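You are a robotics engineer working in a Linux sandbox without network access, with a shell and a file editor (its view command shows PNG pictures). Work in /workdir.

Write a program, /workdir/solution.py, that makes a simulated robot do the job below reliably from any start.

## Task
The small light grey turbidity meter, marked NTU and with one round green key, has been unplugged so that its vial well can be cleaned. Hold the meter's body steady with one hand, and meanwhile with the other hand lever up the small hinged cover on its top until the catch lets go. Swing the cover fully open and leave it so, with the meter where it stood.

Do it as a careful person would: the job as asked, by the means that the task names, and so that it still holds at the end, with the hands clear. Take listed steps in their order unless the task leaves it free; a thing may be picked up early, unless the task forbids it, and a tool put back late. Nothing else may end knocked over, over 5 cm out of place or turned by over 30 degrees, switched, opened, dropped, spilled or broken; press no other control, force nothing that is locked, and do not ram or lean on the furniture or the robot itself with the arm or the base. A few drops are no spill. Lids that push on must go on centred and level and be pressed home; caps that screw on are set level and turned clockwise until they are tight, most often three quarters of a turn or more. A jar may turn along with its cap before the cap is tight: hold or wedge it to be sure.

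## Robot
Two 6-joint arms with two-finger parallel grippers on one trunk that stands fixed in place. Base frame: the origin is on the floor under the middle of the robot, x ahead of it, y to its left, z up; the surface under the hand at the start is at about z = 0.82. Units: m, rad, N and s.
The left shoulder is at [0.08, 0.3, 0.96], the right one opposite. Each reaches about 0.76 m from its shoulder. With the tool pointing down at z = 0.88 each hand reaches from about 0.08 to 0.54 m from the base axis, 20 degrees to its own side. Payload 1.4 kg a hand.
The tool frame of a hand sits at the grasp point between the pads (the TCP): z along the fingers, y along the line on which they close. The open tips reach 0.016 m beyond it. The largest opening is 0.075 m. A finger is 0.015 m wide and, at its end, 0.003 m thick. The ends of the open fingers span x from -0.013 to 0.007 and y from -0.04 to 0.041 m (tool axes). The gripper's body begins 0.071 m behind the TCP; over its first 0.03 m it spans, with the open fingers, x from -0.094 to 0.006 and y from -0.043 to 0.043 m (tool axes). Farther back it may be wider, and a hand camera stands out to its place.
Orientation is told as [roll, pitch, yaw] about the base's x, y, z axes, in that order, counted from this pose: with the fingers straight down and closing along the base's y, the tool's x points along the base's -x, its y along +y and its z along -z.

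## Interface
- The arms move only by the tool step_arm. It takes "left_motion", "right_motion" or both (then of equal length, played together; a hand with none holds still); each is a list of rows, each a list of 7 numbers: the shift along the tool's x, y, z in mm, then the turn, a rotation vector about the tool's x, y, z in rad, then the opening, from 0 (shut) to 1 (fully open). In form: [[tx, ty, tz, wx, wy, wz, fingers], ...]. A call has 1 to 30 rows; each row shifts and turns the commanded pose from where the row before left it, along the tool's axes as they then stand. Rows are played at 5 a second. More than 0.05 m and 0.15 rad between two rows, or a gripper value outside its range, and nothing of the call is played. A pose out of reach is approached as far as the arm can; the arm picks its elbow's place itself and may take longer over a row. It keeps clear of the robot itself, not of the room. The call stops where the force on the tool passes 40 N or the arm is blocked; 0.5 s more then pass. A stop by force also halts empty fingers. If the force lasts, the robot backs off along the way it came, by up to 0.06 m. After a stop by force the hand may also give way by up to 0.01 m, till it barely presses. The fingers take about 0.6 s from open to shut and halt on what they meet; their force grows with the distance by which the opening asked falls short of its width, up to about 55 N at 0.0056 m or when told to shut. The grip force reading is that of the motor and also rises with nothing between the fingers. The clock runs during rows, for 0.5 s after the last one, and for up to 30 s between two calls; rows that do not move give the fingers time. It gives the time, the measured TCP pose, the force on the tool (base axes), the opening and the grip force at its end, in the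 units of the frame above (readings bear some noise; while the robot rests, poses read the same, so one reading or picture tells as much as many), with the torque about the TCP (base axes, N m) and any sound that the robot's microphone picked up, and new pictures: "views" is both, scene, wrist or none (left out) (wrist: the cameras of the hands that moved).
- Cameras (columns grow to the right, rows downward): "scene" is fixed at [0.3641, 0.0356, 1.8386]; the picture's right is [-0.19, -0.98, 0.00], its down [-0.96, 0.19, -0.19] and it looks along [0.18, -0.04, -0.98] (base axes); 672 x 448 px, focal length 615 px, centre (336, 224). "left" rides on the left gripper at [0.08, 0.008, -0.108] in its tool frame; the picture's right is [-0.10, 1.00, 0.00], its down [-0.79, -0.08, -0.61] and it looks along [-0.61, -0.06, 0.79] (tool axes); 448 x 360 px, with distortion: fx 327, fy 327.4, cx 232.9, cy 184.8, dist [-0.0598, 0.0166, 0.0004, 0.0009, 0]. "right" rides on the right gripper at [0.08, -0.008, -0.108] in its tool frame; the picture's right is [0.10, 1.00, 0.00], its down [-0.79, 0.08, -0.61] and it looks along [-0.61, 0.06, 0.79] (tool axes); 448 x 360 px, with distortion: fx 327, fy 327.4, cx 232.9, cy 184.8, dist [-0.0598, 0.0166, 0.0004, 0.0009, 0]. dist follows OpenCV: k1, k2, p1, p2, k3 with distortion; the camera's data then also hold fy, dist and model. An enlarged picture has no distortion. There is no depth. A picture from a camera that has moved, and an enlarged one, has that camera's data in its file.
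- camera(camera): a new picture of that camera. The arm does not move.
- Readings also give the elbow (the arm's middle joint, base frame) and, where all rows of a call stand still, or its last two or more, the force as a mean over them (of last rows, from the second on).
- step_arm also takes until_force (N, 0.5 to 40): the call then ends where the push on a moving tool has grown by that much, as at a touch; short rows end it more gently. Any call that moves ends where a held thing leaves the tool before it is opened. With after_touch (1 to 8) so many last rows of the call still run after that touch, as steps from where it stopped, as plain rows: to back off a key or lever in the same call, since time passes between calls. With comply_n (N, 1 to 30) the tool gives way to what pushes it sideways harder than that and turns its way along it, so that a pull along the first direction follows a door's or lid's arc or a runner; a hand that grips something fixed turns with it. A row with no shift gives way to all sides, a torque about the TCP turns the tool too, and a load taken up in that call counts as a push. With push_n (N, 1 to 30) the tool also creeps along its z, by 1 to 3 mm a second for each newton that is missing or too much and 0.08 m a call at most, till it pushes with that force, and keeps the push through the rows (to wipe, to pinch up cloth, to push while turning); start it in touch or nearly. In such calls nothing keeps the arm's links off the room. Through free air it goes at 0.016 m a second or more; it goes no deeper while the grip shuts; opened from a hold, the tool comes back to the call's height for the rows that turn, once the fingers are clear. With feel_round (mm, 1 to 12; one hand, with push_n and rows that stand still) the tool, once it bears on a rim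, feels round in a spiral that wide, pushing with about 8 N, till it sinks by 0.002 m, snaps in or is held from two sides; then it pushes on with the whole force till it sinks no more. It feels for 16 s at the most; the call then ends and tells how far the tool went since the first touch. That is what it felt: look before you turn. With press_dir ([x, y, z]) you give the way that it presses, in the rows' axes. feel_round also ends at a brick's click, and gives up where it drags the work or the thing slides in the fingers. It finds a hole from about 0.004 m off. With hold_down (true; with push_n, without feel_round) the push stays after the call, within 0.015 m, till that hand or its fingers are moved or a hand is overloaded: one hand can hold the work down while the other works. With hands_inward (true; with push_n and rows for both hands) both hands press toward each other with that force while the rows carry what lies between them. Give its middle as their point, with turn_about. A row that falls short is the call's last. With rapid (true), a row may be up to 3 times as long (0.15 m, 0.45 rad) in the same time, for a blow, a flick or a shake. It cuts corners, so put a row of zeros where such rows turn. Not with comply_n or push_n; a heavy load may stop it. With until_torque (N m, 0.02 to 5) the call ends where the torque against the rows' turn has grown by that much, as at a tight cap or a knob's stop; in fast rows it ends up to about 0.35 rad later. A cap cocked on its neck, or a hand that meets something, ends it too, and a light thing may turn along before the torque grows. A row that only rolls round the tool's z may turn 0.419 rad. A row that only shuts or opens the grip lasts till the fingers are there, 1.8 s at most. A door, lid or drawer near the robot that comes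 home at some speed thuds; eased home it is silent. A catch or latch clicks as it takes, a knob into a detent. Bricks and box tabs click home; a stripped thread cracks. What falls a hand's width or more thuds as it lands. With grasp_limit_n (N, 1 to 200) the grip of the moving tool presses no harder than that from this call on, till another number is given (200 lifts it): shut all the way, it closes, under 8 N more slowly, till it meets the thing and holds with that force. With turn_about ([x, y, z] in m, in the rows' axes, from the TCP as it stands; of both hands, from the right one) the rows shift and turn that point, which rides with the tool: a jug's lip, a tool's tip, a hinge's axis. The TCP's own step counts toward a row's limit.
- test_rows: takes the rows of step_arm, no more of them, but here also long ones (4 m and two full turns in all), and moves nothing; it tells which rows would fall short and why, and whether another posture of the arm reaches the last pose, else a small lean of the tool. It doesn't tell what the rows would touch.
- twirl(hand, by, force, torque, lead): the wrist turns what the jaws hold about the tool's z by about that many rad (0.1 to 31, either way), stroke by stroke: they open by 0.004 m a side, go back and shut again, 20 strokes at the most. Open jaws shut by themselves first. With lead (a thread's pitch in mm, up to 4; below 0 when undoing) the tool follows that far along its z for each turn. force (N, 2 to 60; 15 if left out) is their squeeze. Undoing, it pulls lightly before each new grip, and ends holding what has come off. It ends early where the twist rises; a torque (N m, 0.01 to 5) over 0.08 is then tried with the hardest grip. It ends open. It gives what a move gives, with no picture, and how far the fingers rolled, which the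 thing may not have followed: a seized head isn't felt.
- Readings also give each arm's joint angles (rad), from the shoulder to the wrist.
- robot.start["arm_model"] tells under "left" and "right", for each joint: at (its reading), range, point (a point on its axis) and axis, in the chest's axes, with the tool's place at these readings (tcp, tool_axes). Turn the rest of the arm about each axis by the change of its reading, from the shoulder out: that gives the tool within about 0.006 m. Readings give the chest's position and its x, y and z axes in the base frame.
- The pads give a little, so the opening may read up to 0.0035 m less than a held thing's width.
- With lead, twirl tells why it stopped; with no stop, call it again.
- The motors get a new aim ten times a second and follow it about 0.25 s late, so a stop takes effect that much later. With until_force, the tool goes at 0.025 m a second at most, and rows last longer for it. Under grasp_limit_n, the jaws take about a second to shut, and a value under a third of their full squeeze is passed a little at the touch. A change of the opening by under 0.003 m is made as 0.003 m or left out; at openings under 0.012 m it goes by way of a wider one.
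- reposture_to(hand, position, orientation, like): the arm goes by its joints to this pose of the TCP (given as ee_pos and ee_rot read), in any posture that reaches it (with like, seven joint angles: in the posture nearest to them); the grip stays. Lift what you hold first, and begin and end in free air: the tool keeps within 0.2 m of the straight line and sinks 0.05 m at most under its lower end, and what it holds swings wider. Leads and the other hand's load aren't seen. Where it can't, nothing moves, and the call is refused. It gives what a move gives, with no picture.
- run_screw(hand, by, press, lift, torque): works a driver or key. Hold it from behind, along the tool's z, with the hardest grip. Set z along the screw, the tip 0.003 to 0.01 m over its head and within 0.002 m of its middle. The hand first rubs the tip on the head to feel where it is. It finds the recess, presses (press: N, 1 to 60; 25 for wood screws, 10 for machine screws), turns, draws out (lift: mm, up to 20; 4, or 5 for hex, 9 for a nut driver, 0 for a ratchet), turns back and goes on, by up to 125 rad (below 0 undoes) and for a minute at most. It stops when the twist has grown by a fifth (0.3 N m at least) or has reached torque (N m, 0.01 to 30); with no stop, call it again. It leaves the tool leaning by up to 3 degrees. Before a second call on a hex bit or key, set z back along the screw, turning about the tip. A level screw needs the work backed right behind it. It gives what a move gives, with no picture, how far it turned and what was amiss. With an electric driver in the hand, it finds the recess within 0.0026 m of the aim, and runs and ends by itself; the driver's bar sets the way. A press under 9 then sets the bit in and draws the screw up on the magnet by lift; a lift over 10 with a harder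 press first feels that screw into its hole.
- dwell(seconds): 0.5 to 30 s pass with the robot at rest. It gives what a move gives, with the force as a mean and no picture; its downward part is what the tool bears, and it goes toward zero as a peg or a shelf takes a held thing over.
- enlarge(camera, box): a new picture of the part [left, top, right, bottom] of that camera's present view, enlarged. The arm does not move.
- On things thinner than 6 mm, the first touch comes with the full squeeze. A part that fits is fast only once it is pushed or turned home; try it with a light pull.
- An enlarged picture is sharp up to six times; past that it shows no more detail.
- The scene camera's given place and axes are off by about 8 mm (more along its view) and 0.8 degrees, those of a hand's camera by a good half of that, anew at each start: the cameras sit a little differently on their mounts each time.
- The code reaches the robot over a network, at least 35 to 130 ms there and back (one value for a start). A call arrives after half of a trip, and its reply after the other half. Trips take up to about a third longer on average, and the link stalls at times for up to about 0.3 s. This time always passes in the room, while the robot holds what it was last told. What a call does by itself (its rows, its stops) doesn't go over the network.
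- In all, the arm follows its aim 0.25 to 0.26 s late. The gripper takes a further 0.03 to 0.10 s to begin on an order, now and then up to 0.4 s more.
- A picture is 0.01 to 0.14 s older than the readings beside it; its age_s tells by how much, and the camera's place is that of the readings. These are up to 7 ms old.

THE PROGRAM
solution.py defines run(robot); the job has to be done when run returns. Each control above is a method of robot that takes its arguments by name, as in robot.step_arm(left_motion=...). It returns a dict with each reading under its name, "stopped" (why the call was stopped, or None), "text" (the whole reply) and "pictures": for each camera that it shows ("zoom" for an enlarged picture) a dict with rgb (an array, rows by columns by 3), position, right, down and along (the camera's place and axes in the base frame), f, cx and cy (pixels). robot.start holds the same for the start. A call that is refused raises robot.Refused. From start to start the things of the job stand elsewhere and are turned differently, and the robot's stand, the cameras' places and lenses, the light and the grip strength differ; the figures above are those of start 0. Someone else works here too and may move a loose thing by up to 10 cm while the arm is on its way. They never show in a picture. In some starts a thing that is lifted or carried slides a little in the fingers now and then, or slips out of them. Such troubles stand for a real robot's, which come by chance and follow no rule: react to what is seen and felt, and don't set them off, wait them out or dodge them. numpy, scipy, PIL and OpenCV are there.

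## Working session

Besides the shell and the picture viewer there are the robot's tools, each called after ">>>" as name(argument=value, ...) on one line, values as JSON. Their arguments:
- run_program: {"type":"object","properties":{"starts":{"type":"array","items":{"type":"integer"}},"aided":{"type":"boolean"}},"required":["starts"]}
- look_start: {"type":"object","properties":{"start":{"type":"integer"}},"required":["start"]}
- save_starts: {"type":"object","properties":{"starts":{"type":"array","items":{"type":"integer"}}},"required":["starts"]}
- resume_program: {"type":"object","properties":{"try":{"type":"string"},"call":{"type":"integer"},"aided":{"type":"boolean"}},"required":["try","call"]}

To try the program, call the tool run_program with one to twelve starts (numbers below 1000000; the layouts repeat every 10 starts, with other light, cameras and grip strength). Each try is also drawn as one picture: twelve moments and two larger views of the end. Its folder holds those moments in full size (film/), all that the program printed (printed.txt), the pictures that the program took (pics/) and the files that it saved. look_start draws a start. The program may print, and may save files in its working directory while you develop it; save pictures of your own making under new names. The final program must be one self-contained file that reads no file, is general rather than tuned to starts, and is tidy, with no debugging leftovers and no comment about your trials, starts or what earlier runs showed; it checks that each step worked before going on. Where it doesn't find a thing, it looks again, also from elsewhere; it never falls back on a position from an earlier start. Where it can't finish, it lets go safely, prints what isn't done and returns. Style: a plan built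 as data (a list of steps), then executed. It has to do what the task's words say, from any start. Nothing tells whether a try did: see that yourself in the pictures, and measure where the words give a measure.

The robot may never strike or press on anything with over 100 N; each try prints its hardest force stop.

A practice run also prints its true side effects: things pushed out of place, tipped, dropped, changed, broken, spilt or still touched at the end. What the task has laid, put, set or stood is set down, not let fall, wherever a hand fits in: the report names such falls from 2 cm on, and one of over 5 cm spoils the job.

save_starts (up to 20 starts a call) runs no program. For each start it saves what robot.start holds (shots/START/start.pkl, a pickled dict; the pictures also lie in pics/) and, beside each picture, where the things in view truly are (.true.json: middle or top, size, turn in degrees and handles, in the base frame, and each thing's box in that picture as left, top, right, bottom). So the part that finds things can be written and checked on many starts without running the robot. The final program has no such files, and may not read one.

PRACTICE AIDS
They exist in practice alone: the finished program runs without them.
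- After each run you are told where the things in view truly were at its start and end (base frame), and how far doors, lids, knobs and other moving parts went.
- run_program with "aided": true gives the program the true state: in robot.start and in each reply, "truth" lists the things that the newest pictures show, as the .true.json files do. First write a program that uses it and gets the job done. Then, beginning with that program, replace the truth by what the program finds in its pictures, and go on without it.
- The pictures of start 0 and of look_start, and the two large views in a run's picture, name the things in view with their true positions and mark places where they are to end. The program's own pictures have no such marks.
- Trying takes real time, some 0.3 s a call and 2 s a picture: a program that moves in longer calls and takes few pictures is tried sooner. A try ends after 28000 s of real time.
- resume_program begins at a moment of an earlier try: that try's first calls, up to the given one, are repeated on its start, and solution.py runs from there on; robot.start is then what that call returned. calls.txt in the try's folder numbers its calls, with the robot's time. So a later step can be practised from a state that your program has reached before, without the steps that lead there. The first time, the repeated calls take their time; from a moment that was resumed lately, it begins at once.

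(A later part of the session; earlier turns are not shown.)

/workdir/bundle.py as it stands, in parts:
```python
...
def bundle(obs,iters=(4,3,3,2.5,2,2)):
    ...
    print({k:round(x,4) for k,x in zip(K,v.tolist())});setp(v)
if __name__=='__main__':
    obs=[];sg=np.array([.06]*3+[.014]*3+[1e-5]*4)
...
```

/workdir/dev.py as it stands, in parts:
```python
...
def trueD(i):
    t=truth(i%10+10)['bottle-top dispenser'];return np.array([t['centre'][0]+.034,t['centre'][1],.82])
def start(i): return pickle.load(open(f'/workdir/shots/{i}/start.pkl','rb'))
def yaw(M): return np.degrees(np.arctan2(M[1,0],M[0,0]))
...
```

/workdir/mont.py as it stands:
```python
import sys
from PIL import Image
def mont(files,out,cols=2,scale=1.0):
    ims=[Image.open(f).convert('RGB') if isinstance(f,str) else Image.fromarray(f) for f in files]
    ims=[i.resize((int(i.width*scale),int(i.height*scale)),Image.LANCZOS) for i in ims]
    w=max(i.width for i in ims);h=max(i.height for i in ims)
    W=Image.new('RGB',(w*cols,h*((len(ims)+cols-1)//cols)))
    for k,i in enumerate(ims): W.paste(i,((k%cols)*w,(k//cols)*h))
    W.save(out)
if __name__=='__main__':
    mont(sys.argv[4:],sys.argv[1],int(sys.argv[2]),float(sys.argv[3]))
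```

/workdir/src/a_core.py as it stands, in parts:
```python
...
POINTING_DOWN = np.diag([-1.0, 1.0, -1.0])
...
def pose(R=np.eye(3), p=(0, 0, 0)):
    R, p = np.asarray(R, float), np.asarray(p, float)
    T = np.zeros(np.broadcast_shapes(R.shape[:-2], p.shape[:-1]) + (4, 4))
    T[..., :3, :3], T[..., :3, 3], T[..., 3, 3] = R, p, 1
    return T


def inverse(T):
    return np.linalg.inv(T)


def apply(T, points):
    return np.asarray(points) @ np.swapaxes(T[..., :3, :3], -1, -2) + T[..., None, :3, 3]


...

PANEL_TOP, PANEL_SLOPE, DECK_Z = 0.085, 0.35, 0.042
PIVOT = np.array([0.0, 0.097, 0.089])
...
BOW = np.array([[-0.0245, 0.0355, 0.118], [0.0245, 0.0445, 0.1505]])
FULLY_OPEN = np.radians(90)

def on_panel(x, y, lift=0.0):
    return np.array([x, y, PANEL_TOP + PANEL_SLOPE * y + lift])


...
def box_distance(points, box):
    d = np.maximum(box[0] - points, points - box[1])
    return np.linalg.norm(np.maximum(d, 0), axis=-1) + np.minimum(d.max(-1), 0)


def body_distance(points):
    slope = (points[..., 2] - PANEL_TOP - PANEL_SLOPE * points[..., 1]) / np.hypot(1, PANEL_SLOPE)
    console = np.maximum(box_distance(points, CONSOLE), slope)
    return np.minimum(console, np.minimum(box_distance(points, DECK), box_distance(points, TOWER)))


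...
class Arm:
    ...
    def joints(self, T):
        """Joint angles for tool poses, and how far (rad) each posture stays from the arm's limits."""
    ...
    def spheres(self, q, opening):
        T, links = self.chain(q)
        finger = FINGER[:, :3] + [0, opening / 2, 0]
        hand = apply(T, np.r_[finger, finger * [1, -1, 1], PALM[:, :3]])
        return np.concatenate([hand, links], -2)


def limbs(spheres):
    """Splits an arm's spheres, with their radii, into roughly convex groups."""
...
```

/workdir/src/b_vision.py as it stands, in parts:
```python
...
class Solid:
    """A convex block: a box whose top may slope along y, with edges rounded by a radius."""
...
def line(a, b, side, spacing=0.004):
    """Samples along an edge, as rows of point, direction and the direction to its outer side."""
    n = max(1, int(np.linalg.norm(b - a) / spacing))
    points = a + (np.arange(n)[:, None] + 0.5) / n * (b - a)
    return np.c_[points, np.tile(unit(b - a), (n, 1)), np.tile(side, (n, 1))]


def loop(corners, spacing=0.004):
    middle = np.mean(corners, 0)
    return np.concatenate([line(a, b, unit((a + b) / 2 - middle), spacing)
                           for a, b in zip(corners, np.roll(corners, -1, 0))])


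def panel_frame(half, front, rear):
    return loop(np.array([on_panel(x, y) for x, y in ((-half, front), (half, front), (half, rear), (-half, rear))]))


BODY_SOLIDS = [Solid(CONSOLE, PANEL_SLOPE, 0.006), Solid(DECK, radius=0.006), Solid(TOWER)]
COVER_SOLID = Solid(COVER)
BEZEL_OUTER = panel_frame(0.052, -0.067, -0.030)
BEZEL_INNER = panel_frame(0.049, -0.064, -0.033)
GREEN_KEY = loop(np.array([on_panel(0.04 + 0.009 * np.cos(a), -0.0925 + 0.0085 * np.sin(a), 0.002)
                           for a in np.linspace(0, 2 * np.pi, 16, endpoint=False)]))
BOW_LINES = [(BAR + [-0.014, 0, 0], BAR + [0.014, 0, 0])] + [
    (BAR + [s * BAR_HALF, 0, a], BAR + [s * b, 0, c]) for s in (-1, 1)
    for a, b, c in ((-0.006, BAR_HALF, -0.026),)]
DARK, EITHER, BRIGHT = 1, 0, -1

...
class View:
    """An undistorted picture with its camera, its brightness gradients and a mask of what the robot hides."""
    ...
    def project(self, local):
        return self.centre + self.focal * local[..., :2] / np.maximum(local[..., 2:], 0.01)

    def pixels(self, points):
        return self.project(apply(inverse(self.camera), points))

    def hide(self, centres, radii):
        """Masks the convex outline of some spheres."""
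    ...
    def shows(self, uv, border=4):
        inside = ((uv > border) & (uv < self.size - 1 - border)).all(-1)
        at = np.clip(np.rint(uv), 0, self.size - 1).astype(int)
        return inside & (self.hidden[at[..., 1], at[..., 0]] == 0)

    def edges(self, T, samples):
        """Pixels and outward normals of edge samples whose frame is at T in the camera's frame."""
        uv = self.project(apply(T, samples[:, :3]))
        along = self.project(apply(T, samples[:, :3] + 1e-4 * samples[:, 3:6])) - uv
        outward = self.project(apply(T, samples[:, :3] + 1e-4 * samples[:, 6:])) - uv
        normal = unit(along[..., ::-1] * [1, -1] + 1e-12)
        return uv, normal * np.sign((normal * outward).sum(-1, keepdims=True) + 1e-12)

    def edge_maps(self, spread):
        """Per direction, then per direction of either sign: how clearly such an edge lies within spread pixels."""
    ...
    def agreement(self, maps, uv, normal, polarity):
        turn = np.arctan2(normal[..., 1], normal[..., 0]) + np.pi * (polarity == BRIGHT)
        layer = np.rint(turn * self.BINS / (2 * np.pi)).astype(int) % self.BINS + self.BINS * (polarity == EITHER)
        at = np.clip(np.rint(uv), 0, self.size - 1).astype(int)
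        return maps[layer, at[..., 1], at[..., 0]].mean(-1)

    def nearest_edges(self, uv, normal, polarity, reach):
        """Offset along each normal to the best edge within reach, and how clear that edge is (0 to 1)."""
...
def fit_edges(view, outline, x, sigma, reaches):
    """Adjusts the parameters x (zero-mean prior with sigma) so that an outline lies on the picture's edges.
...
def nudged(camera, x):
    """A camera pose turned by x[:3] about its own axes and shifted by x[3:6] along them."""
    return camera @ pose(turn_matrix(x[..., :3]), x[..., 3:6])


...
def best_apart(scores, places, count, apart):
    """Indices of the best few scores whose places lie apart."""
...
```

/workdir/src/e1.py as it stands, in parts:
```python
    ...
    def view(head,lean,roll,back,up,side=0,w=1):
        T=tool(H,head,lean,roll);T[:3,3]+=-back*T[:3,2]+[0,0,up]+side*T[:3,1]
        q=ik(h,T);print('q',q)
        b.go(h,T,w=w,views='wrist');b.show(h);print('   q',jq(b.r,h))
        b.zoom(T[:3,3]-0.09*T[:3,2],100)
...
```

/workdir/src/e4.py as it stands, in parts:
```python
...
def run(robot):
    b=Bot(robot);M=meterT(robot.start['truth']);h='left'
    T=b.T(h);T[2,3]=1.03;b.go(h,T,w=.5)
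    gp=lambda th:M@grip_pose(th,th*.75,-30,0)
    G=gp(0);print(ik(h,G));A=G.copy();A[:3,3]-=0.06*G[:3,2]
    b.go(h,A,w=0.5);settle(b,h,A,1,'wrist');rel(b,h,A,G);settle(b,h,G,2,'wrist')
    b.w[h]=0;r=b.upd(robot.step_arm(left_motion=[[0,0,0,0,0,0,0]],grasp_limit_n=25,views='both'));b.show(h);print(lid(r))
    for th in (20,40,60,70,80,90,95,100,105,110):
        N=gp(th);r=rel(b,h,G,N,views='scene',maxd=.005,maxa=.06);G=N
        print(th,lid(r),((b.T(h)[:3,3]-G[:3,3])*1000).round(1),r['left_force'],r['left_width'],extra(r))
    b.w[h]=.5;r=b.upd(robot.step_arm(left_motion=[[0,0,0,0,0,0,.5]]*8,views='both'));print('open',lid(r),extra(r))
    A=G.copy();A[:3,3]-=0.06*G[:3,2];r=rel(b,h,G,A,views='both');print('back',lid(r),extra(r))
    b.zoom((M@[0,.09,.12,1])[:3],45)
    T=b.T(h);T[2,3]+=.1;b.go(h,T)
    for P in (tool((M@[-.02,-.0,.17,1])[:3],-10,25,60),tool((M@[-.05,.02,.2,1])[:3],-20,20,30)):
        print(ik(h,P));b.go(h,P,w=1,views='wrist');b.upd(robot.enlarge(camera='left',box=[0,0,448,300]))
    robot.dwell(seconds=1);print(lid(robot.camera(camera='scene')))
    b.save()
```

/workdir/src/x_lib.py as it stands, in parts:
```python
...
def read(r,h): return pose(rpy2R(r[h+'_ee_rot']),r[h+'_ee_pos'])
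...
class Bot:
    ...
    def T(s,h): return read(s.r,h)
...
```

View /tmp/a.png

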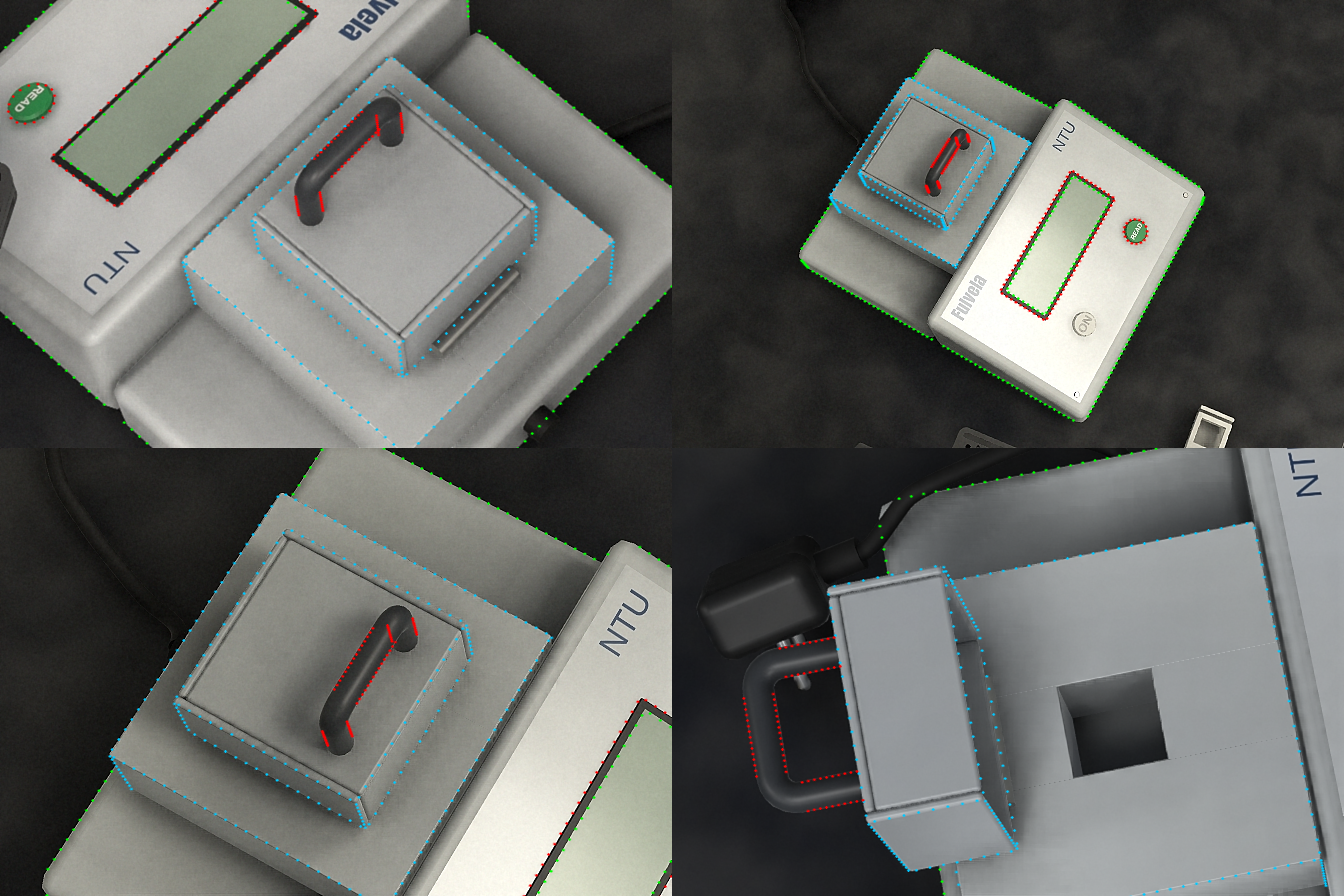

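```bash
cd /workdir; python3 - <<'E'
import re
s=open('src/a_core.py').read()
a=s.index('PANEL_TOP, PANEL_SLOPE');b=s.index('FULLY_OPEN')
s=s[:a]+'''PANEL_TOP, PANEL_SLOPE, DECK_Z = 0.083, 0.35, 0.045
PIVOT = np.array([0.0, 0.097, 0.089])
BAR = np.array([0.0, 0.040, 0.146])
BAR_HALF, BAR_RADIUS = 0.020, 0.0042
TOWER = np.array([[-0.0543, 0.0057, 0.0], [0.0543, 0.1143, 0.085]])
COVER = np.array([[-0.0347, 0.0253, 0.0865], [0.0347, 0.0947, 0.1196]])
DECK = np.array([[-0.1, 0.0, 0.004], [0.1, 0.125, DECK_Z]])
CONSOLE = np.array([[-0.1, -0.125, 0.004], [0.1, 0.005, PANEL_TOP]])
BOW = np.array([[-0.0245, 0.0355, 0.118], [0.0245, 0.0445, 0.1505]])
'''+s[b:]
s=s.replace("console = np.maximum(box_distance(points, CONSOLE), slope)","console = np.maximum(box_distance(points, CONSOLE), slope)")
open('src/a_core.py','w').write(s)
s=open('src/b_vision.py').read()
a=s.index('def panel_frame');b=s.index('DARK, EITHER')
s=s[:a]+'''def panel_frame(half, front, rear):
    corners = ((-half, front), (half, front), (half, rear), (-half, rear))
    return loop(np.array([on_panel(x, y, 0.002) for x, y in corners]))


BODY_SOLIDS = [Solid(CONSOLE, PANEL_SLOPE, 0.006), Solid(DECK, radius=0.006), Solid(TOWER)]
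COVER_SOLID = Solid(COVER)
BEZEL_OUTER = panel_frame(0.053, -0.0678, -0.0298)
BEZEL_INNER = panel_frame(0.050, -0.0653, -0.0332)
GREEN_KEY = loop(np.array([on_panel(0.04 + 0.0095 * np.cos(a), -0.0928 + 0.009 * np.sin(a), 0.0024)
                           for a in np.linspace(0, 2 * np.pi, 16, endpoint=False)]))
BOW_LINES = [(BAR + [s * x0, 0, z0], BAR + [s * x1, 0, z1]) for s in (-1, 1) for x0, z0, x1, z1 in (
    (0.0, 0.0, 0.0125, 0.0), (0.016, -0.0008, 0.0192, -0.004), (BAR_HALF, -0.0075, BAR_HALF, -0.025))]
'''+s[b:]
open('src/b_vision.py','w').write(s)
E
cat > /tmp/f1.py <<'E'
from dev import *
out=[]
for i,h in ((0,'left'),(3,'left'),(5,'right'),(9,'left'),(12,'right'),(17,'left')):
    v=View(start(i)['pictures'][h]);im=cv2.resize(v.rgb[110:300,60:420],None,fx=2,fy=2,interpolation=2);im=np.clip(im*(200/np.percentile(im,90)),0,255).astype('u1');out.append(im)
    s=start(i);T=pose(Rotation.from_euler('xyz',s[h+'_ee_rot']).as_matrix()@POINTING_DOWN,s[h+'_ee_pos']);X=inverse(T)@v.camera;print(i,h,X[:3,3].round(4),X[:3,2],v.focal,v.centre)
    for sg in (1,-1):
        for P in ([[.005,0,.016],[.005,.003,.016],[.006,.007,0],[.01,.022,-.04]],[[-.007,0,.016],[-.02,0,0],[-.055,0,-.04]]):
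            q=(v.pixels(apply(T,(np.array(P)+[0,.0375,0])*[1,sg,1]))-[60,110]+.5)*2-.5
            cv2.polylines(im,[np.rint(q*16).astype('i')],False,(255,0,0),1,cv2.LINE_AA,4)
mont(out,'/tmp/a.png',2)
E
python3 /tmp/f1.py
```

```text
0 left [ 0.078  0.008 -0.108] [-0.61  -0.061  0.79 ] [327.  327.4] [232.9 184.8]
3 left [ 0.079  0.009 -0.108] [-0.609 -0.06   0.791] [327.  327.4] [232.9 184.8]
5 right [ 0.079 -0.008 -0.108] [-0.608  0.059  0.791] [327.  327.4] [232.9 184.8]
9 left [ 0.079  0.007 -0.108] [-0.61  -0.059  0.79 ] [327.  327.4] [232.9 184.8]
12 right [ 0.079 -0.008 -0.108] [-0.611  0.06   0.79 ] [327.  327.4] [232.9 184.8]
17 left [ 0.079  0.009 -0.107] [-0.609 -0.061  0.791] [327.  327.4] [232.9 184.8]
```

View /tmp/a.png

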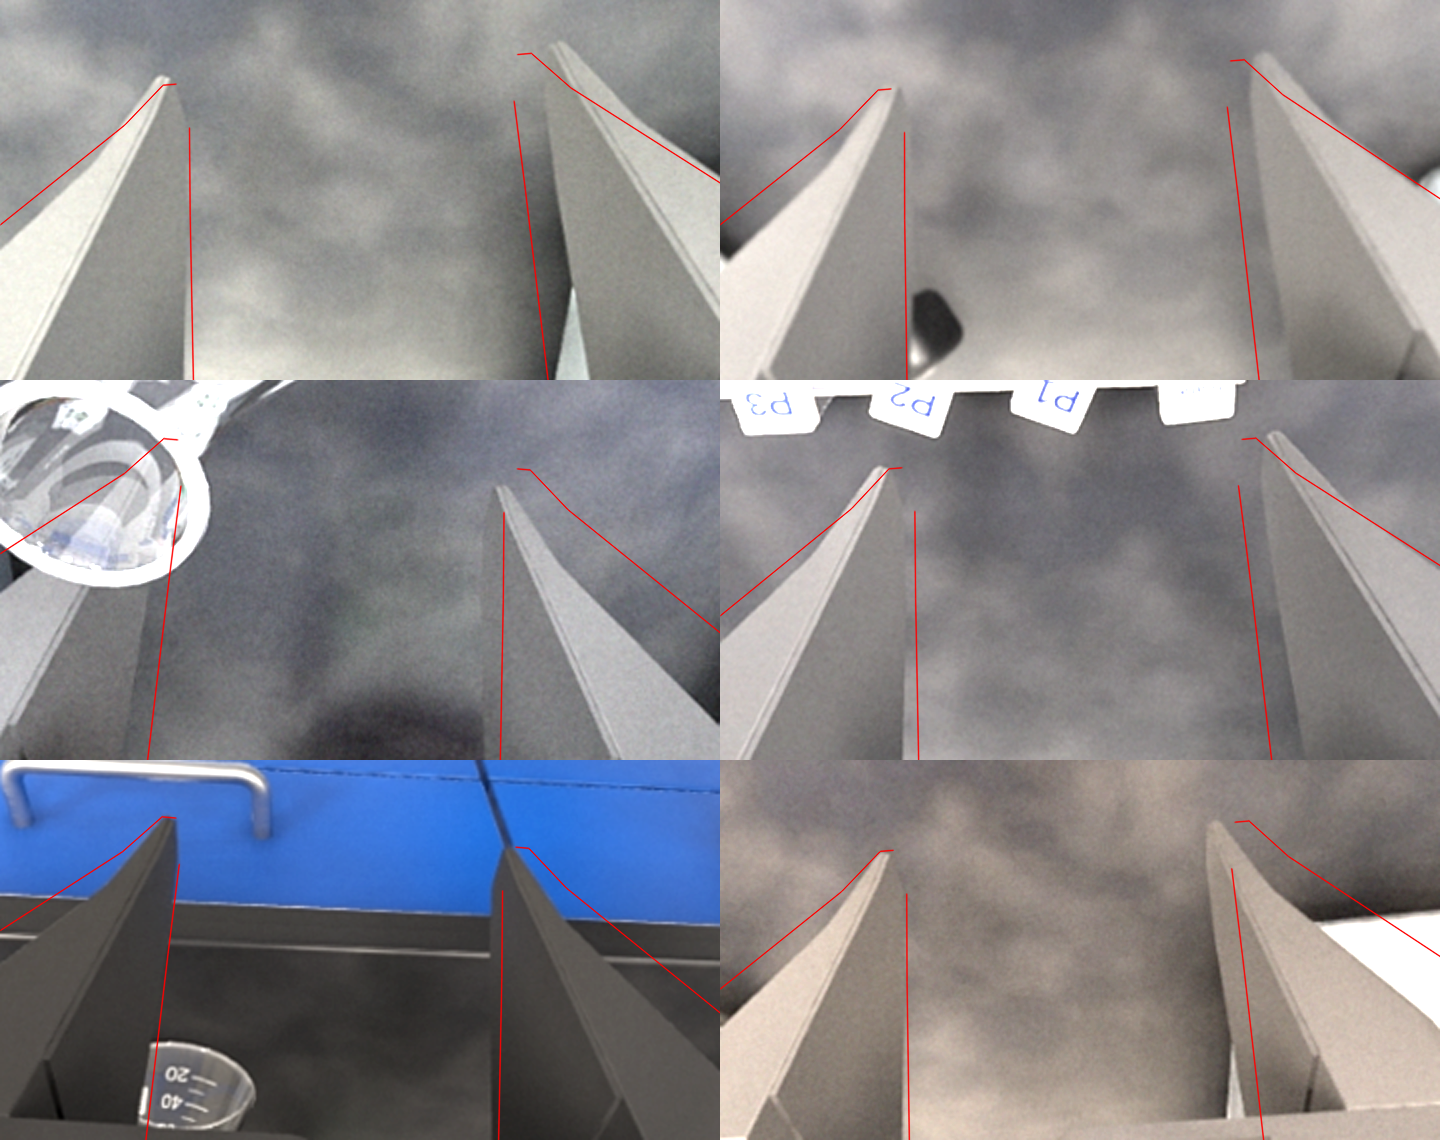

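```bash
cd /workdir; cat >> src/b_vision.py <<'E'


# Outline of a finger as the hand camera sees it, from its outer side over the tip to the pad's far edge.
FINGER_OUTLINE = np.array([[0.010, 0.0200, -0.040], [0.006, 0.0055, -0.002], [0.005, 0.0025, 0.016], [0.005, 0.0, 0.016], [-0.007, 0.0, 0.016], [-0.020, 0.0, 0.0], [-0.045, 0.0, -0.028]])
FINGER_SIDES = np.array([[0, 1, 0], [0, 1, 0], [0, 0, 1], [0, -1, 0], [0, -1, 0], [0, -1, 0.0]])
MOUNT_ERROR = np.array([0.005] * 3 + [0.004] * 3)


def calibrate_mount(view, mount, opening):
    """The camera's true pose in the tool frame, from where the fingers appear, and how well they matched."""
    finger = np.concatenate([line(a, b, side, 0.0005 if side[2] else 0.0012)
                             for a, b, side in zip(FINGER_OUTLINE, FINGER_OUTLINE[1:], FINGER_SIDES)])
    finger[:, 1] += opening / 2
    samples = np.r_[finger, finger * np.tile([1, -1, 1], 3)]
    polarity = np.full(len(samples), EITHER)

    def outline(x):
        return (inverse(nudged(mount, x)), samples, polarity,
                lambda y: apply(inverse(nudged(mount, y)), samples[:, :3]))

    span = np.linspace(-0.0105, 0.0105, 15)
    guesses = np.stack(np.meshgrid(0, 0, 0, span, span, span[::2]), -1).reshape(-1, 6)
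    frames = inverse(nudged(mount, guesses))
    scores = view.agreement(view.edge_maps(2), *view.edges(frames, samples), polarity)
    fits = [fit_edges(view, outline, guesses[i], MOUNT_ERROR, (5, 4, 3, 2, 2))
            for i in best_apart(scores, guesses, 4, 0.004)]
    x, _, matched = max(fits, key=lambda f: f[2].sum() - ((f[0] / MOUNT_ERROR) ** 2).sum())
    return nudged(mount, x), matched.sum() / len(samples)
E
cat > fbundle.py <<'E'
import dev
from dev import *
def readT(r,h): return pose(Rotation.from_euler('xyz',r[h+'_ee_rot']).as_matrix()@POINTING_DOWN,r[h+'_ee_pos'])
def samp(V,w):
    f=np.concatenate([line(a,b,s,.0005 if s[2] else .0012) for a,b,s in zip(V,V[1:],FINGER_SIDES)]);f[:,1]+=w/2
    return np.r_[f,f*np.tile([1,-1,1],3)]
def run(obs,its=6,minq=.4):
    V0=FINGER_OUTLINE.copy();V=V0+np.random.RandomState(0).rand(*V0.shape)*1e-6;sg=np.full(V.shape,.002);sg[3:,1]=.0006;sg=sg.ravel()
    for it in range(its):
        dev.FINGER_OUTLINE=V;H=np.diag(sg**-2.);g=-(V-V0).ravel()/sg**2;Q=[];X=[]
        for v,m,w in obs:
            C,q=calibrate_mount(v,m,w);Q.append(q);d=inverse(m)@C;x=np.r_[Rotation.from_matrix(d[:3,:3]).as_rotvec(),d[:3,3]];X.append(x)
            if q<minq: continue
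            S=samp(V,w);T=inverse(C);uv,n=v.edges(T,S);off,cl=v.nearest_edges(uv,n,np.zeros(len(S),int),4);W=cl*v.shows(uv)/(1+(off/2)**2)**2/4
            Jp=np.stack([((v.project(apply(inverse(nudged(C,1e-6*e)),S[:,:3]))-uv)*n).sum(-1)/1e-6 for e in np.eye(6)],-1)
            J=np.stack([((v.project(apply(T,samp(V+1e-9*e.reshape(-1,3),w)[:,:3]))-uv)*n).sum(-1)/1e-9 for e in np.eye(V.size)],-1)
            A=Jp.T@(Jp*W[:,None])+np.diag(MOUNT_ERROR**-2.);B=Jp.T@(J*W[:,None]);gp=Jp.T@(W*off)-x/MOUNT_ERROR**2
            H+=J.T@(J*W[:,None])-B.T@np.linalg.solve(A,B);g+=J.T@(W*off)-B.T@np.linalg.solve(A,gp)
        V=V+np.linalg.solve(H,g).reshape(-1,3);Q=np.array(Q);X=np.array(X)*1000
        print(Q.mean().round(3),Q.min().round(2),X[Q>minq].mean(0),X[Q>minq].std(0),flush=True)
    print(V.round(4).tolist());print(Q.round(2));return X
if __name__=='__main__':
    obs=[]
    for i in range(20):
        s=start(i)
        for h in HANDS:
            v=View(s['pictures'][h]);obs.append((v,inverse(readT(s,h))@v.camera,s[h+'_width']))
    L=pickle.load(open('runs/004_start3/log.pkl','rb'))
    for r in [r for r in L[1:] if 'left' in r.get('pictures',{})][1:4]:
        v=View(r['pictures']['left']);obs.append((v,inverse(readT(r,'left'))@v.camera,r['left_width']))
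    X=run(obs);print(X[[6,-3,-2,-1]])
E
time python3 fbundle.py
```

```text
0.372 0.24 [-0.215 -0.446  0.182 -1.772  0.763  1.756] [0.511 0.682 0.668 2.405 2.233 4.258]
0.468 0.28 [ 0.364 -0.008  0.268 -0.261  0.209  2.278] [0.62  0.763 1.129 2.889 2.385 5.699]
0.5 0.29 [-0.016 -0.034  0.438 -0.491  0.368  0.938] [0.673 0.745 1.843 2.852 2.427 5.965]
0.513 0.35 [-0.115 -0.023  0.408 -0.383  0.233  0.893] [0.653 0.729 1.9   2.895 2.391 5.924]
0.523 0.35 [-0.053  0.047  0.41  -0.181  0.039  1.085] [0.668 0.745 1.887 3.118 2.48  5.773]
0.538 0.36 [-0.09   0.029  0.417 -0.28   0.06   0.9  ] [0.668 0.75  1.827 3.161 2.552 5.721]
[[0.0109, 0.0205, -0.0396], [0.0055, 0.0078, -0.0096], [0.0062, 0.0028, 0.0154], [0.0057, 0.0002, 0.0158], [-0.0046, -0.0001, 0.0158], [-0.0192, 0.0001, 0.0003], [-0.0436, 0.0016, -0.0283]]
[0.63 0.49 0.54 0.55 0.64 0.56 0.48 0.68 0.54 0.51 0.45 0.41 0.44 0.57 0.56 0.57 0.45 0.36 0.44 0.6  0.61 0.5  0.53 0.55 0.59 0.5  0.56 0.69 0.53 0.52 0.41 0.41 0.45 0.61 0.52 0.55 0.45 0.47 0.52
 0.51 0.72 0.74 0.71]
[[ 0.245 -0.411  1.254 -3.534  0.247  4.914]
 [ 0.406 -0.56   2.02  -3.332 -0.204  6.508]
 [ 0.327 -0.763  1.221 -3.427 -0.056  6.477]
 [ 0.484 -0.763  1.667 -3.334 -0.502  6.408]]
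real	0m59.214s
user	0m54.607s
sys	0m4.788s
```

```bash
cd /workdir
python3 - <<'E'
s=open('src/b_vision.py').read()
a=s.index('FINGER_OUTLINE = ');b=s.index('FINGER_SIDES =')
s=s[:a]+'''FINGER_OUTLINE = np.array([
    [0.0109, 0.0205, -0.0396], [0.0055, 0.0078, -0.0096], [0.0062, 0.0028, 0.0154], [0.0057, 0.0002, 0.0158],
    [-0.0046, -0.0001, 0.0158], [-0.0192, 0.0001, 0.0003], [-0.0436, 0.0016, -0.0283]])
'''+s[b:]
s=s.replace("MOUNT_ERROR = np.array([0.005] * 3 + [0.004] * 3)","MOUNT_ERROR = np.array([0.004] * 3 + [0.003, 0.003, 0.006])")
s=s.replace("span, span, span[::2])","span, span, 1.6 * span[::2])")
s+='''

# ---------------------------------------------------------------- the tall dispenser bottle beside the meter

BOTTLE = [(0.066, 0.005), (0.066, 0.14), (0.026, 0.21)]
BOTTLE_CAPS = [[(0.031, 0.212), (0.031, 0.243)], [(0.027, 0.345), (0.027, 0.362)]]
SPOUT_LENGTH, SPOUT_TOP, SPOUT_TIP = 0.13, 0.235, 0.165


def find_dispenser(view):
    """The pose of the brown bottle with green caps (x along its spout), or None if the picture shows none."""
    r, g, b = np.moveaxis(cv2.GaussianBlur(view.rgb, (0, 0), 1.2).astype(np.float32) + 4, -1, 0)
    tint = [np.median(c) / np.median(g) for c in (r, b)]
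    r, b = r / tint[0], b / tint[1]
    brown = (r > 1.4 * g) & (r > 1.5 * b) & (g > 0.2 * r)
    green = (g > 1.25 * r) & (g > 1.03 * b) & (g > 40)
    count, _, stats, middles = cv2.connectedComponentsWithStats(brown.astype(np.uint8))
    if count < 2 or stats[1:, 4].max() < 500:
        return None
    ray = view.camera[:3, :3] @ np.r_[(middles[1 + stats[1:, 4].argmax()] - view.centre) / view.focal, 1]
    if ray[2] > -0.2:
        return None
    foot = view.camera[:3, 3] + ray * (BENCH_Z + 0.09 - view.camera[2, 3]) / ray[2] - [0, 0, 0.09]
    turn = np.radians(np.arange(0, 360, 5))
    ring = np.c_[np.cos(turn), np.sin(turn), 0 * turn]
    gains = [np.where(view.hidden > 0, 0, gain) for gain in (np.where(brown, 1, -0.4), np.where(green, 2, -0.8))]

    def overlap(foot):
        total = 0
        for profile, gain in [(BOTTLE, gains[0])] + [(cap, gains[1]) for cap in BOTTLE_CAPS]:
            rim = view.pixels(np.concatenate([foot + radius * ring + [0, 0, z] for radius, z in profile]))
            mask = np.zeros(brown.shape, np.uint8)
            cv2.fillConvexPoly(mask, cv2.convexHull(np.rint(rim).astype(np.int32)), 1)
            total += gain[mask > 0].sum()
        return total

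    for step in (0.03, 0.02, 0.02, 0.01, 0.01, 0.005, 0.005, 0.002, 0.002):
        foot = max([foot] + list(foot + step * ring[::9]), key=overlap)
    thin = cv2.morphologyEx(np.minimum(r, g), cv2.MORPH_TOPHAT, np.ones((13, 13), np.uint8))
    thin = cv2.GaussianBlur(np.minimum(thin, 50), (0, 0), 1.5)
    uv = view.pixels(foot + [0, 0, SPOUT_TOP] + np.linspace(0.045, 0.12, 16)[:, None] * ring[:, None])
    at = np.clip(np.rint(uv), 0, view.size - 1).astype(int)
    line_seen = np.where(view.shows(uv), thin[at[..., 1], at[..., 0]], 15).mean(-1)
    facing_user = 5 * np.cos(turn - np.pi)
    return pose(rot(2, turn[(line_seen + facing_user).argmax()]), foot)
'''
open('src/b_vision.py','w').write(s)
E
cat > /tmp/t3.py <<'E'
from dev import *
def readT(r,h): return pose(Rotation.from_euler('xyz',r[h+'_ee_rot']).as_matrix()@POINTING_DOWN,r[h+'_ee_pos'])
for i in range(20):
    s=start(i);o=[];t=time.time()
    for c in ('scene','right','left'):
        v=View(s['pictures'][c])
        if c!='scene':
            a=Arm(c,s)
            for cc,rad in limbs(a.spheres(a.joints(readT(s,c))[0],.075))[:3]: v.hide(cc,rad+.003)
        D=find_dispenser(v);o.append(None if D is None else (((D[:2,3]-trueD(i)[:2])*1000).round().tolist(),round(yaw(D))))
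    print(i,o,round(time.time()-t,1))
E
python3 /tmp/t3.py
```

```text
0 [([3.0, -14.0], 180), ([-58.0, 10.0], 180), None] 0.3
1 [([9.0, -9.0], 180), ([-67.0, 6.0], 180), None] 0.2
2 [None, None, None] 0.1
3 [([3.0, -4.0], 180), ([-57.0, -12.0], 180), None] 0.2
4 [([8.0, -18.0], 180), ([-61.0, 2.0], 180), None] 0.2
5 [([14.0, 13.0], 180), ([-87.0, 27.0], 180), None] 0.2
6 [([6.0, 3.0], 180), ([-54.0, 23.0], 180), None] 0.2
7 [([5.0, -5.0], 180), ([-60.0, 6.0], 180), None] 0.3
8 [([-3.0, 3.0], 180), ([-87.0, 24.0], 180), None] 0.3
9 [([-5.0, -12.0], 180), ([-91.0, 5.0], 180), None] 0.3
10 [([1.0, -23.0], 180), ([-52.0, 17.0], 180), None] 0.3
11 [([2.0, 4.0], -175), ([-51.0, 5.0], 180), None] 0.2
12 [([7.0, 26.0], -175), ([-302.0, -26.0], 180), None] 0.1
13 [([-3.0, -4.0], 180), ([-49.0, -1.0], 180), None] 0.1
14 [([6.0, -6.0], 180), ([-54.0, -2.0], 180), None] 0.1
15 [([9.0, 1.0], 180), ([-92.0, 19.0], 180), None] 0.2
16 [([3.0, 8.0], 180), ([-55.0, 27.0], 180), None] 0.2
17 [([17.0, -8.0], 180), ([-62.0, 8.0], 180), None] 0.2
18 [([20.0, 12.0], 180), ([-87.0, 32.0], 180), None] 0.2
19 [([-9.0, 3.0], 180), ([-89.0, 7.0], 180), None] 0.2
```

```bash
cd /workdir && cat src/a_core.py && cat dev.py
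```

```text
import numpy as np
import cv2
from scipy.spatial.transform import Rotation

BENCH_Z = 0.82
HANDS = ("left", "right")
FULL_OPENING = 0.075
POINTING_DOWN = np.diag([-1.0, 1.0, -1.0])


# ---------------------------------------------------------------- poses

def rot(axis, angle):
    """Rotation matrices about the x (0), y (1) or z (2) axis, for an array of angles."""
    angle = np.asarray(angle, float)
    i, j = (axis + 1) % 3, (axis + 2) % 3
    R = np.zeros(angle.shape + (3, 3))
    R[..., axis, axis] = 1
    R[..., i, i] = R[..., j, j] = np.cos(angle)
    R[..., j, i] = np.sin(angle)
    R[..., i, j] = -R[..., j, i]
    return R


def pose(R=np.eye(3), p=(0, 0, 0)):
    R, p = np.asarray(R, float), np.asarray(p, float)
    T = np.zeros(np.broadcast_shapes(R.shape[:-2], p.shape[:-1]) + (4, 4))
    T[..., :3, :3], T[..., :3, 3], T[..., 3, 3] = R, p, 1
    return T


def inverse(T):
    return np.linalg.inv(T)


def apply(T, points):
    return np.asarray(points) @ np.swapaxes(T[..., :3, :3], -1, -2) + T[..., None, :3, 3]


def shifted(T, shift):
    return pose(T[..., :3, :3], T[..., :3, 3] + shift)


def turn_between(A, B):
    """Rotation vector, in base axes, that takes the axes of A to those of B."""
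    return Rotation.from_matrix(B[:3, :3] @ A[:3, :3].T).as_rotvec()


def turn_matrix(vector):
    return Rotation.from_rotvec(vector).as_matrix()


def unit(v):
    return v / np.linalg.norm(v, axis=-1, keepdims=True)


# ---------------------------------------------------------------- the meter
# Meter frame: origin under its middle, x to the right of someone facing the keys, y to the rear.

PANEL_TOP, PANEL_SLOPE, DECK_Z = 0.083, 0.35, 0.045
PIVOT = np.array([0.0, 0.097, 0.089])
BAR = np.array([0.0, 0.040, 0.146])
BAR_HALF, BAR_RADIUS = 0.020, 0.0042
TOWER = np.array([[-0.0543, 0.0057, 0.0], [0.0543, 0.1143, 0.085]])
COVER = np.array([[-0.0347, 0.0253, 0.0865], [0.0347, 0.0947, 0.1196]])
DECK = np.array([[-0.1, 0.0, 0.004], [0.1, 0.125, DECK_Z]])
CONSOLE = np.array([[-0.1, -0.125, 0.004], [0.1, 0.005, PANEL_TOP]])
BOW = np.array([[-0.0245, 0.0355, 0.118], [0.0245, 0.0445, 0.1505]])
FULLY_OPEN = np.radians(90)


def on_panel(x, y, lift=0.0):
    return np.array([x, y, PANEL_TOP + PANEL_SLOPE * y + lift])


def cover_pose(angle):
    """Where the cover's points go, in the meter frame, when it is open by this angle."""
    R = rot(0, -np.asarray(angle))
    return pose(R, PIVOT - R @ PIVOT)


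def box_distance(points, box):
    d = np.maximum(box[0] - points, points - box[1])
    return np.linalg.norm(np.maximum(d, 0), axis=-1) + np.minimum(d.max(-1), 0)


def body_distance(points):
    slope = (points[..., 2] - PANEL_TOP - PANEL_SLOPE * points[..., 1]) / np.hypot(1, PANEL_SLOPE)
    console = np.maximum(box_distance(points, CONSOLE), slope)
    return np.minimum(console, np.minimum(box_distance(points, DECK), box_distance(points, TOWER)))


# ---------------------------------------------------------------- the arms

# Spheres (x, y, z, radius) in the tool frame; a finger's y is counted from its pad.
FINGER = np.array([
    [0.003, 0.002, 0.014, 0.002], [-0.007, 0.002, 0.014, 0.002],
    [0.003, 0.003, 0.000, 0.003], [-0.017, 0.003, 0.000, 0.003],
    [0.002, 0.005, -0.016, 0.006], [-0.013, 0.005, -0.016, 0.006], [-0.028, 0.005, -0.016, 0.006],
    [0.000, 0.009, -0.036, 0.010], [-0.022, 0.009, -0.036, 0.010], [-0.044, 0.008, -0.036, 0.009],
    [-0.002, 0.014, -0.058, 0.014], [-0.030, 0.014, -0.058, 0.014], [-0.058, 0.012, -0.058, 0.012],
    [-0.088, 0.010, -0.060, 0.010], [0.002, 0.036, -0.066, 0.009], [-0.088, 0.036, -0.066, 0.009]])
PALM = np.array(
    [[x, y, -0.079, 0.012] for x in (0.0, -0.044, -0.086) for y in (-0.034, 0.0, 0.034)]
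    + [[-0.044, 0, z, 0.031] for z in (-0.105, -0.135, -0.166)]
    + [[-0.083, 0, -0.098, 0.018]]
    + [[x, 0, -0.118, 0.010] for x in (0.005, 0.030, 0.055)] + [[0.088, 0, -0.118, 0.024]])
CAMERA_AT = np.array([0.08, 0.0, -0.108])
CAMERA_ALONG = np.array([-0.61, 0.0, 0.79])
LINK_RADII = np.array([0.036, 0.042, 0.038, 0.036, 0.036, 0.036, 0.045, 0.04, 0.04])
RADII = np.r_[FINGER[:, 3], FINGER[:, 3], PALM[:, 3], LINK_RADII]
NEAR_TIP = np.r_[FINGER[:, 2], FINGER[:, 2], PALM[:, 2], -np.ones(len(LINK_RADII))] > -0.02


class Arm:
    """Closed-form kinematics of one arm, with its measures taken from the robot's arm model."""

    def __init__(self, name, start):
        model = start["arm_model"][name]
        point = np.array(model["point"]) + start["chest position"]
        axis, at = np.array(model["axis"]), model["at"]
        wrist = point[6] + axis[6] * ((point[5] - point[6]) @ axis[6])
        upper, fore = point[3] - point[1], point[4] - point[3]
        self.name = name
        self.side = np.sign(axis[0][2])
        self.base = np.r_[point[0][:2], point[1][2]]
        self.shoulder = np.linalg.norm(point[1] - self.base)
        self.upper, self.fore = np.linalg.norm(upper), np.linalg.norm(fore)
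        self.knuckle = np.linalg.norm(wrist - point[4])
        self.crook = at[3] - np.arccos(unit(upper) @ unit(fore))
        self.wrist = np.array(model["tool_axes"]) @ (wrist - model["tcp"] - start["chest position"])
        self.range = np.delete(np.array(model["range"]), 2, axis=0)

    def joints(self, T):
        """Joint angles for tool poses, and how far (rad) each posture stays from the arm's limits."""
        R = T[..., :3, :3]
        w = T[..., :3, 3] + R @ self.wrist - self.base
        heading = np.arctan2(w[..., 1], w[..., 0])
        M = rot(2, -heading) @ R @ POINTING_DOWN
        pitch = np.arctan2(M[..., 0, 2], M[..., 2, 2]) + np.pi
        yaw = -np.arcsin(np.clip(M[..., 1, 2], -1, 1))
        roll = np.arctan2(M[..., 1, 0], M[..., 1, 1])
        out = np.hypot(w[..., 0], w[..., 1]) - self.shoulder - self.knuckle * np.sin(pitch)
        up = w[..., 2] - self.knuckle * np.cos(pitch)
        cosine = (out ** 2 + up ** 2 - self.upper ** 2 - self.fore ** 2) / (2 * self.upper * self.fore)
        bend = np.arccos(np.clip(cosine, -1, 1))
        lean = np.arctan2(out, up) - np.arctan2(self.fore * np.sin(bend), self.upper + self.fore * np.cos(bend))
        q = np.stack([self.side * heading, lean, bend + self.crook, pitch - lean - bend - self.crook,
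                      np.pi / 2 - self.side * yaw, -self.side * roll], -1)
        spare = np.minimum(q - self.range[:, 0], self.range[:, 1] - q).min(-1)
        stretch = np.where(cosine < 1, bend, 1 - cosine) - 0.25
        return q, np.minimum(spare, np.minimum(stretch, 1.3 - np.abs(yaw)))

    def chain(self, q):
        """Tool poses for joint angles, and the centres of the spheres that cover the links."""
        H = rot(2, self.side * q[..., 0])

        def along(angle):
            return H[..., 0] * np.sin(angle)[..., None] + H[..., 2] * np.cos(angle)[..., None]

        pitch = q[..., 1] + q[..., 2] + q[..., 3]
        shoulder = self.base + self.shoulder * H[..., 0]
        elbow = shoulder + self.upper * along(q[..., 1])
        knuckle = elbow + self.fore * along(q[..., 1] + q[..., 2] - self.crook)
        wrist = knuckle + self.knuckle * along(pitch)
        R = (H @ rot(1, pitch - np.pi) @ rot(0, -self.side * (q[..., 4] - np.pi / 2))
             @ rot(2, -self.side * q[..., 5]) @ POINTING_DOWN)
        links = [wrist + 0.05 * along(pitch - np.pi / 2)]
        links += [knuckle + k * (elbow - knuckle) for k in np.linspace(0, 1, 6)]
        links += [elbow + k * (shoulder - elbow) for k in (0.3, 0.6)]
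        return pose(R, wrist - R @ self.wrist), np.stack(links, -2)

    def spheres(self, q, opening):
        T, links = self.chain(q)
        finger = FINGER[:, :3] + [0, opening / 2, 0]
        hand = apply(T, np.r_[finger, finger * [1, -1, 1], PALM[:, :3]])
        return np.concatenate([hand, links], -2)


def limbs(spheres):
    """Splits an arm's spheres, with their radii, into roughly convex groups."""
    n = len(FINGER)
    cuts = [0, n, 2 * n, 2 * n + 13, 2 * n + len(PALM), len(RADII) - 2, len(RADII)]
    groups = [np.arange(a, b) for a, b in zip(cuts, cuts[1:])]
    groups[0], groups[1] = groups[0][:-2], groups[1][:-2]
    groups[-1] = np.r_[groups[-1][0] - 1, groups[-1]]
    return [(spheres[g], RADII[g]) for g in groups]
import pickle,json,time,glob,os,sys
for f in ('a_core','b_vision','c_plan','d_run'):
    if os.path.exists(f'/workdir/src/{f}.py'): exec(compile(open(f'/workdir/src/{f}.py').read(),f,'exec'))
from mont import mont
np.set_printoptions(precision=3,suppress=True,linewidth=200)
def truth(i):
    return {x['name']:x for x in json.load(open(f'/workdir/shots/{i}/pics/000_scene.true.json'))['things']}
def trueM(i):
    t=truth(i%10)['turbidity meter'];return pose(rot(2,np.radians(t['yaw'])),[*t['centre'][:2],.82])
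def trueD(i):
    t=truth(i%10+10)['bottle-top dispenser'];return np.array([t['centre'][0]+.034,t['centre'][1],.82])
def start(i): return pickle.load(open(f'/workdir/shots/{i}/start.pkl','rb'))
def yaw(M): return np.degrees(np.arctan2(M[1,0],M[0,0]))
def draw(v,s,k=1):
    im=cv2.resize(v.rgb,None,fx=k,fy=k,interpolation=2)
    im[cv2.resize(v.hidden,None,fx=k,fy=k,interpolation=0)>0,2]=120
    T=inverse(s.camera)@s.meter;S,p,m=meter_outline(inverse(T)[:3,3],s.angle)
    for (u,w),q in zip((v.edges(T,S)[0]+.5)*k-.5,p):
        if abs(u)<1e4 and abs(w)<1e4: cv2.circle(im,(int(u*16),int(w*16)),12,[(0,200,255),(255,0,0),(0,255,0)][q],-1,cv2.LINE_AA,4)
    return im
def loadpic(f):
    from PIL import Image
    c=json.load(open(f[:-3]+'json'));c['rgb']=np.array(Image.open(f).convert('RGB'));return c
```

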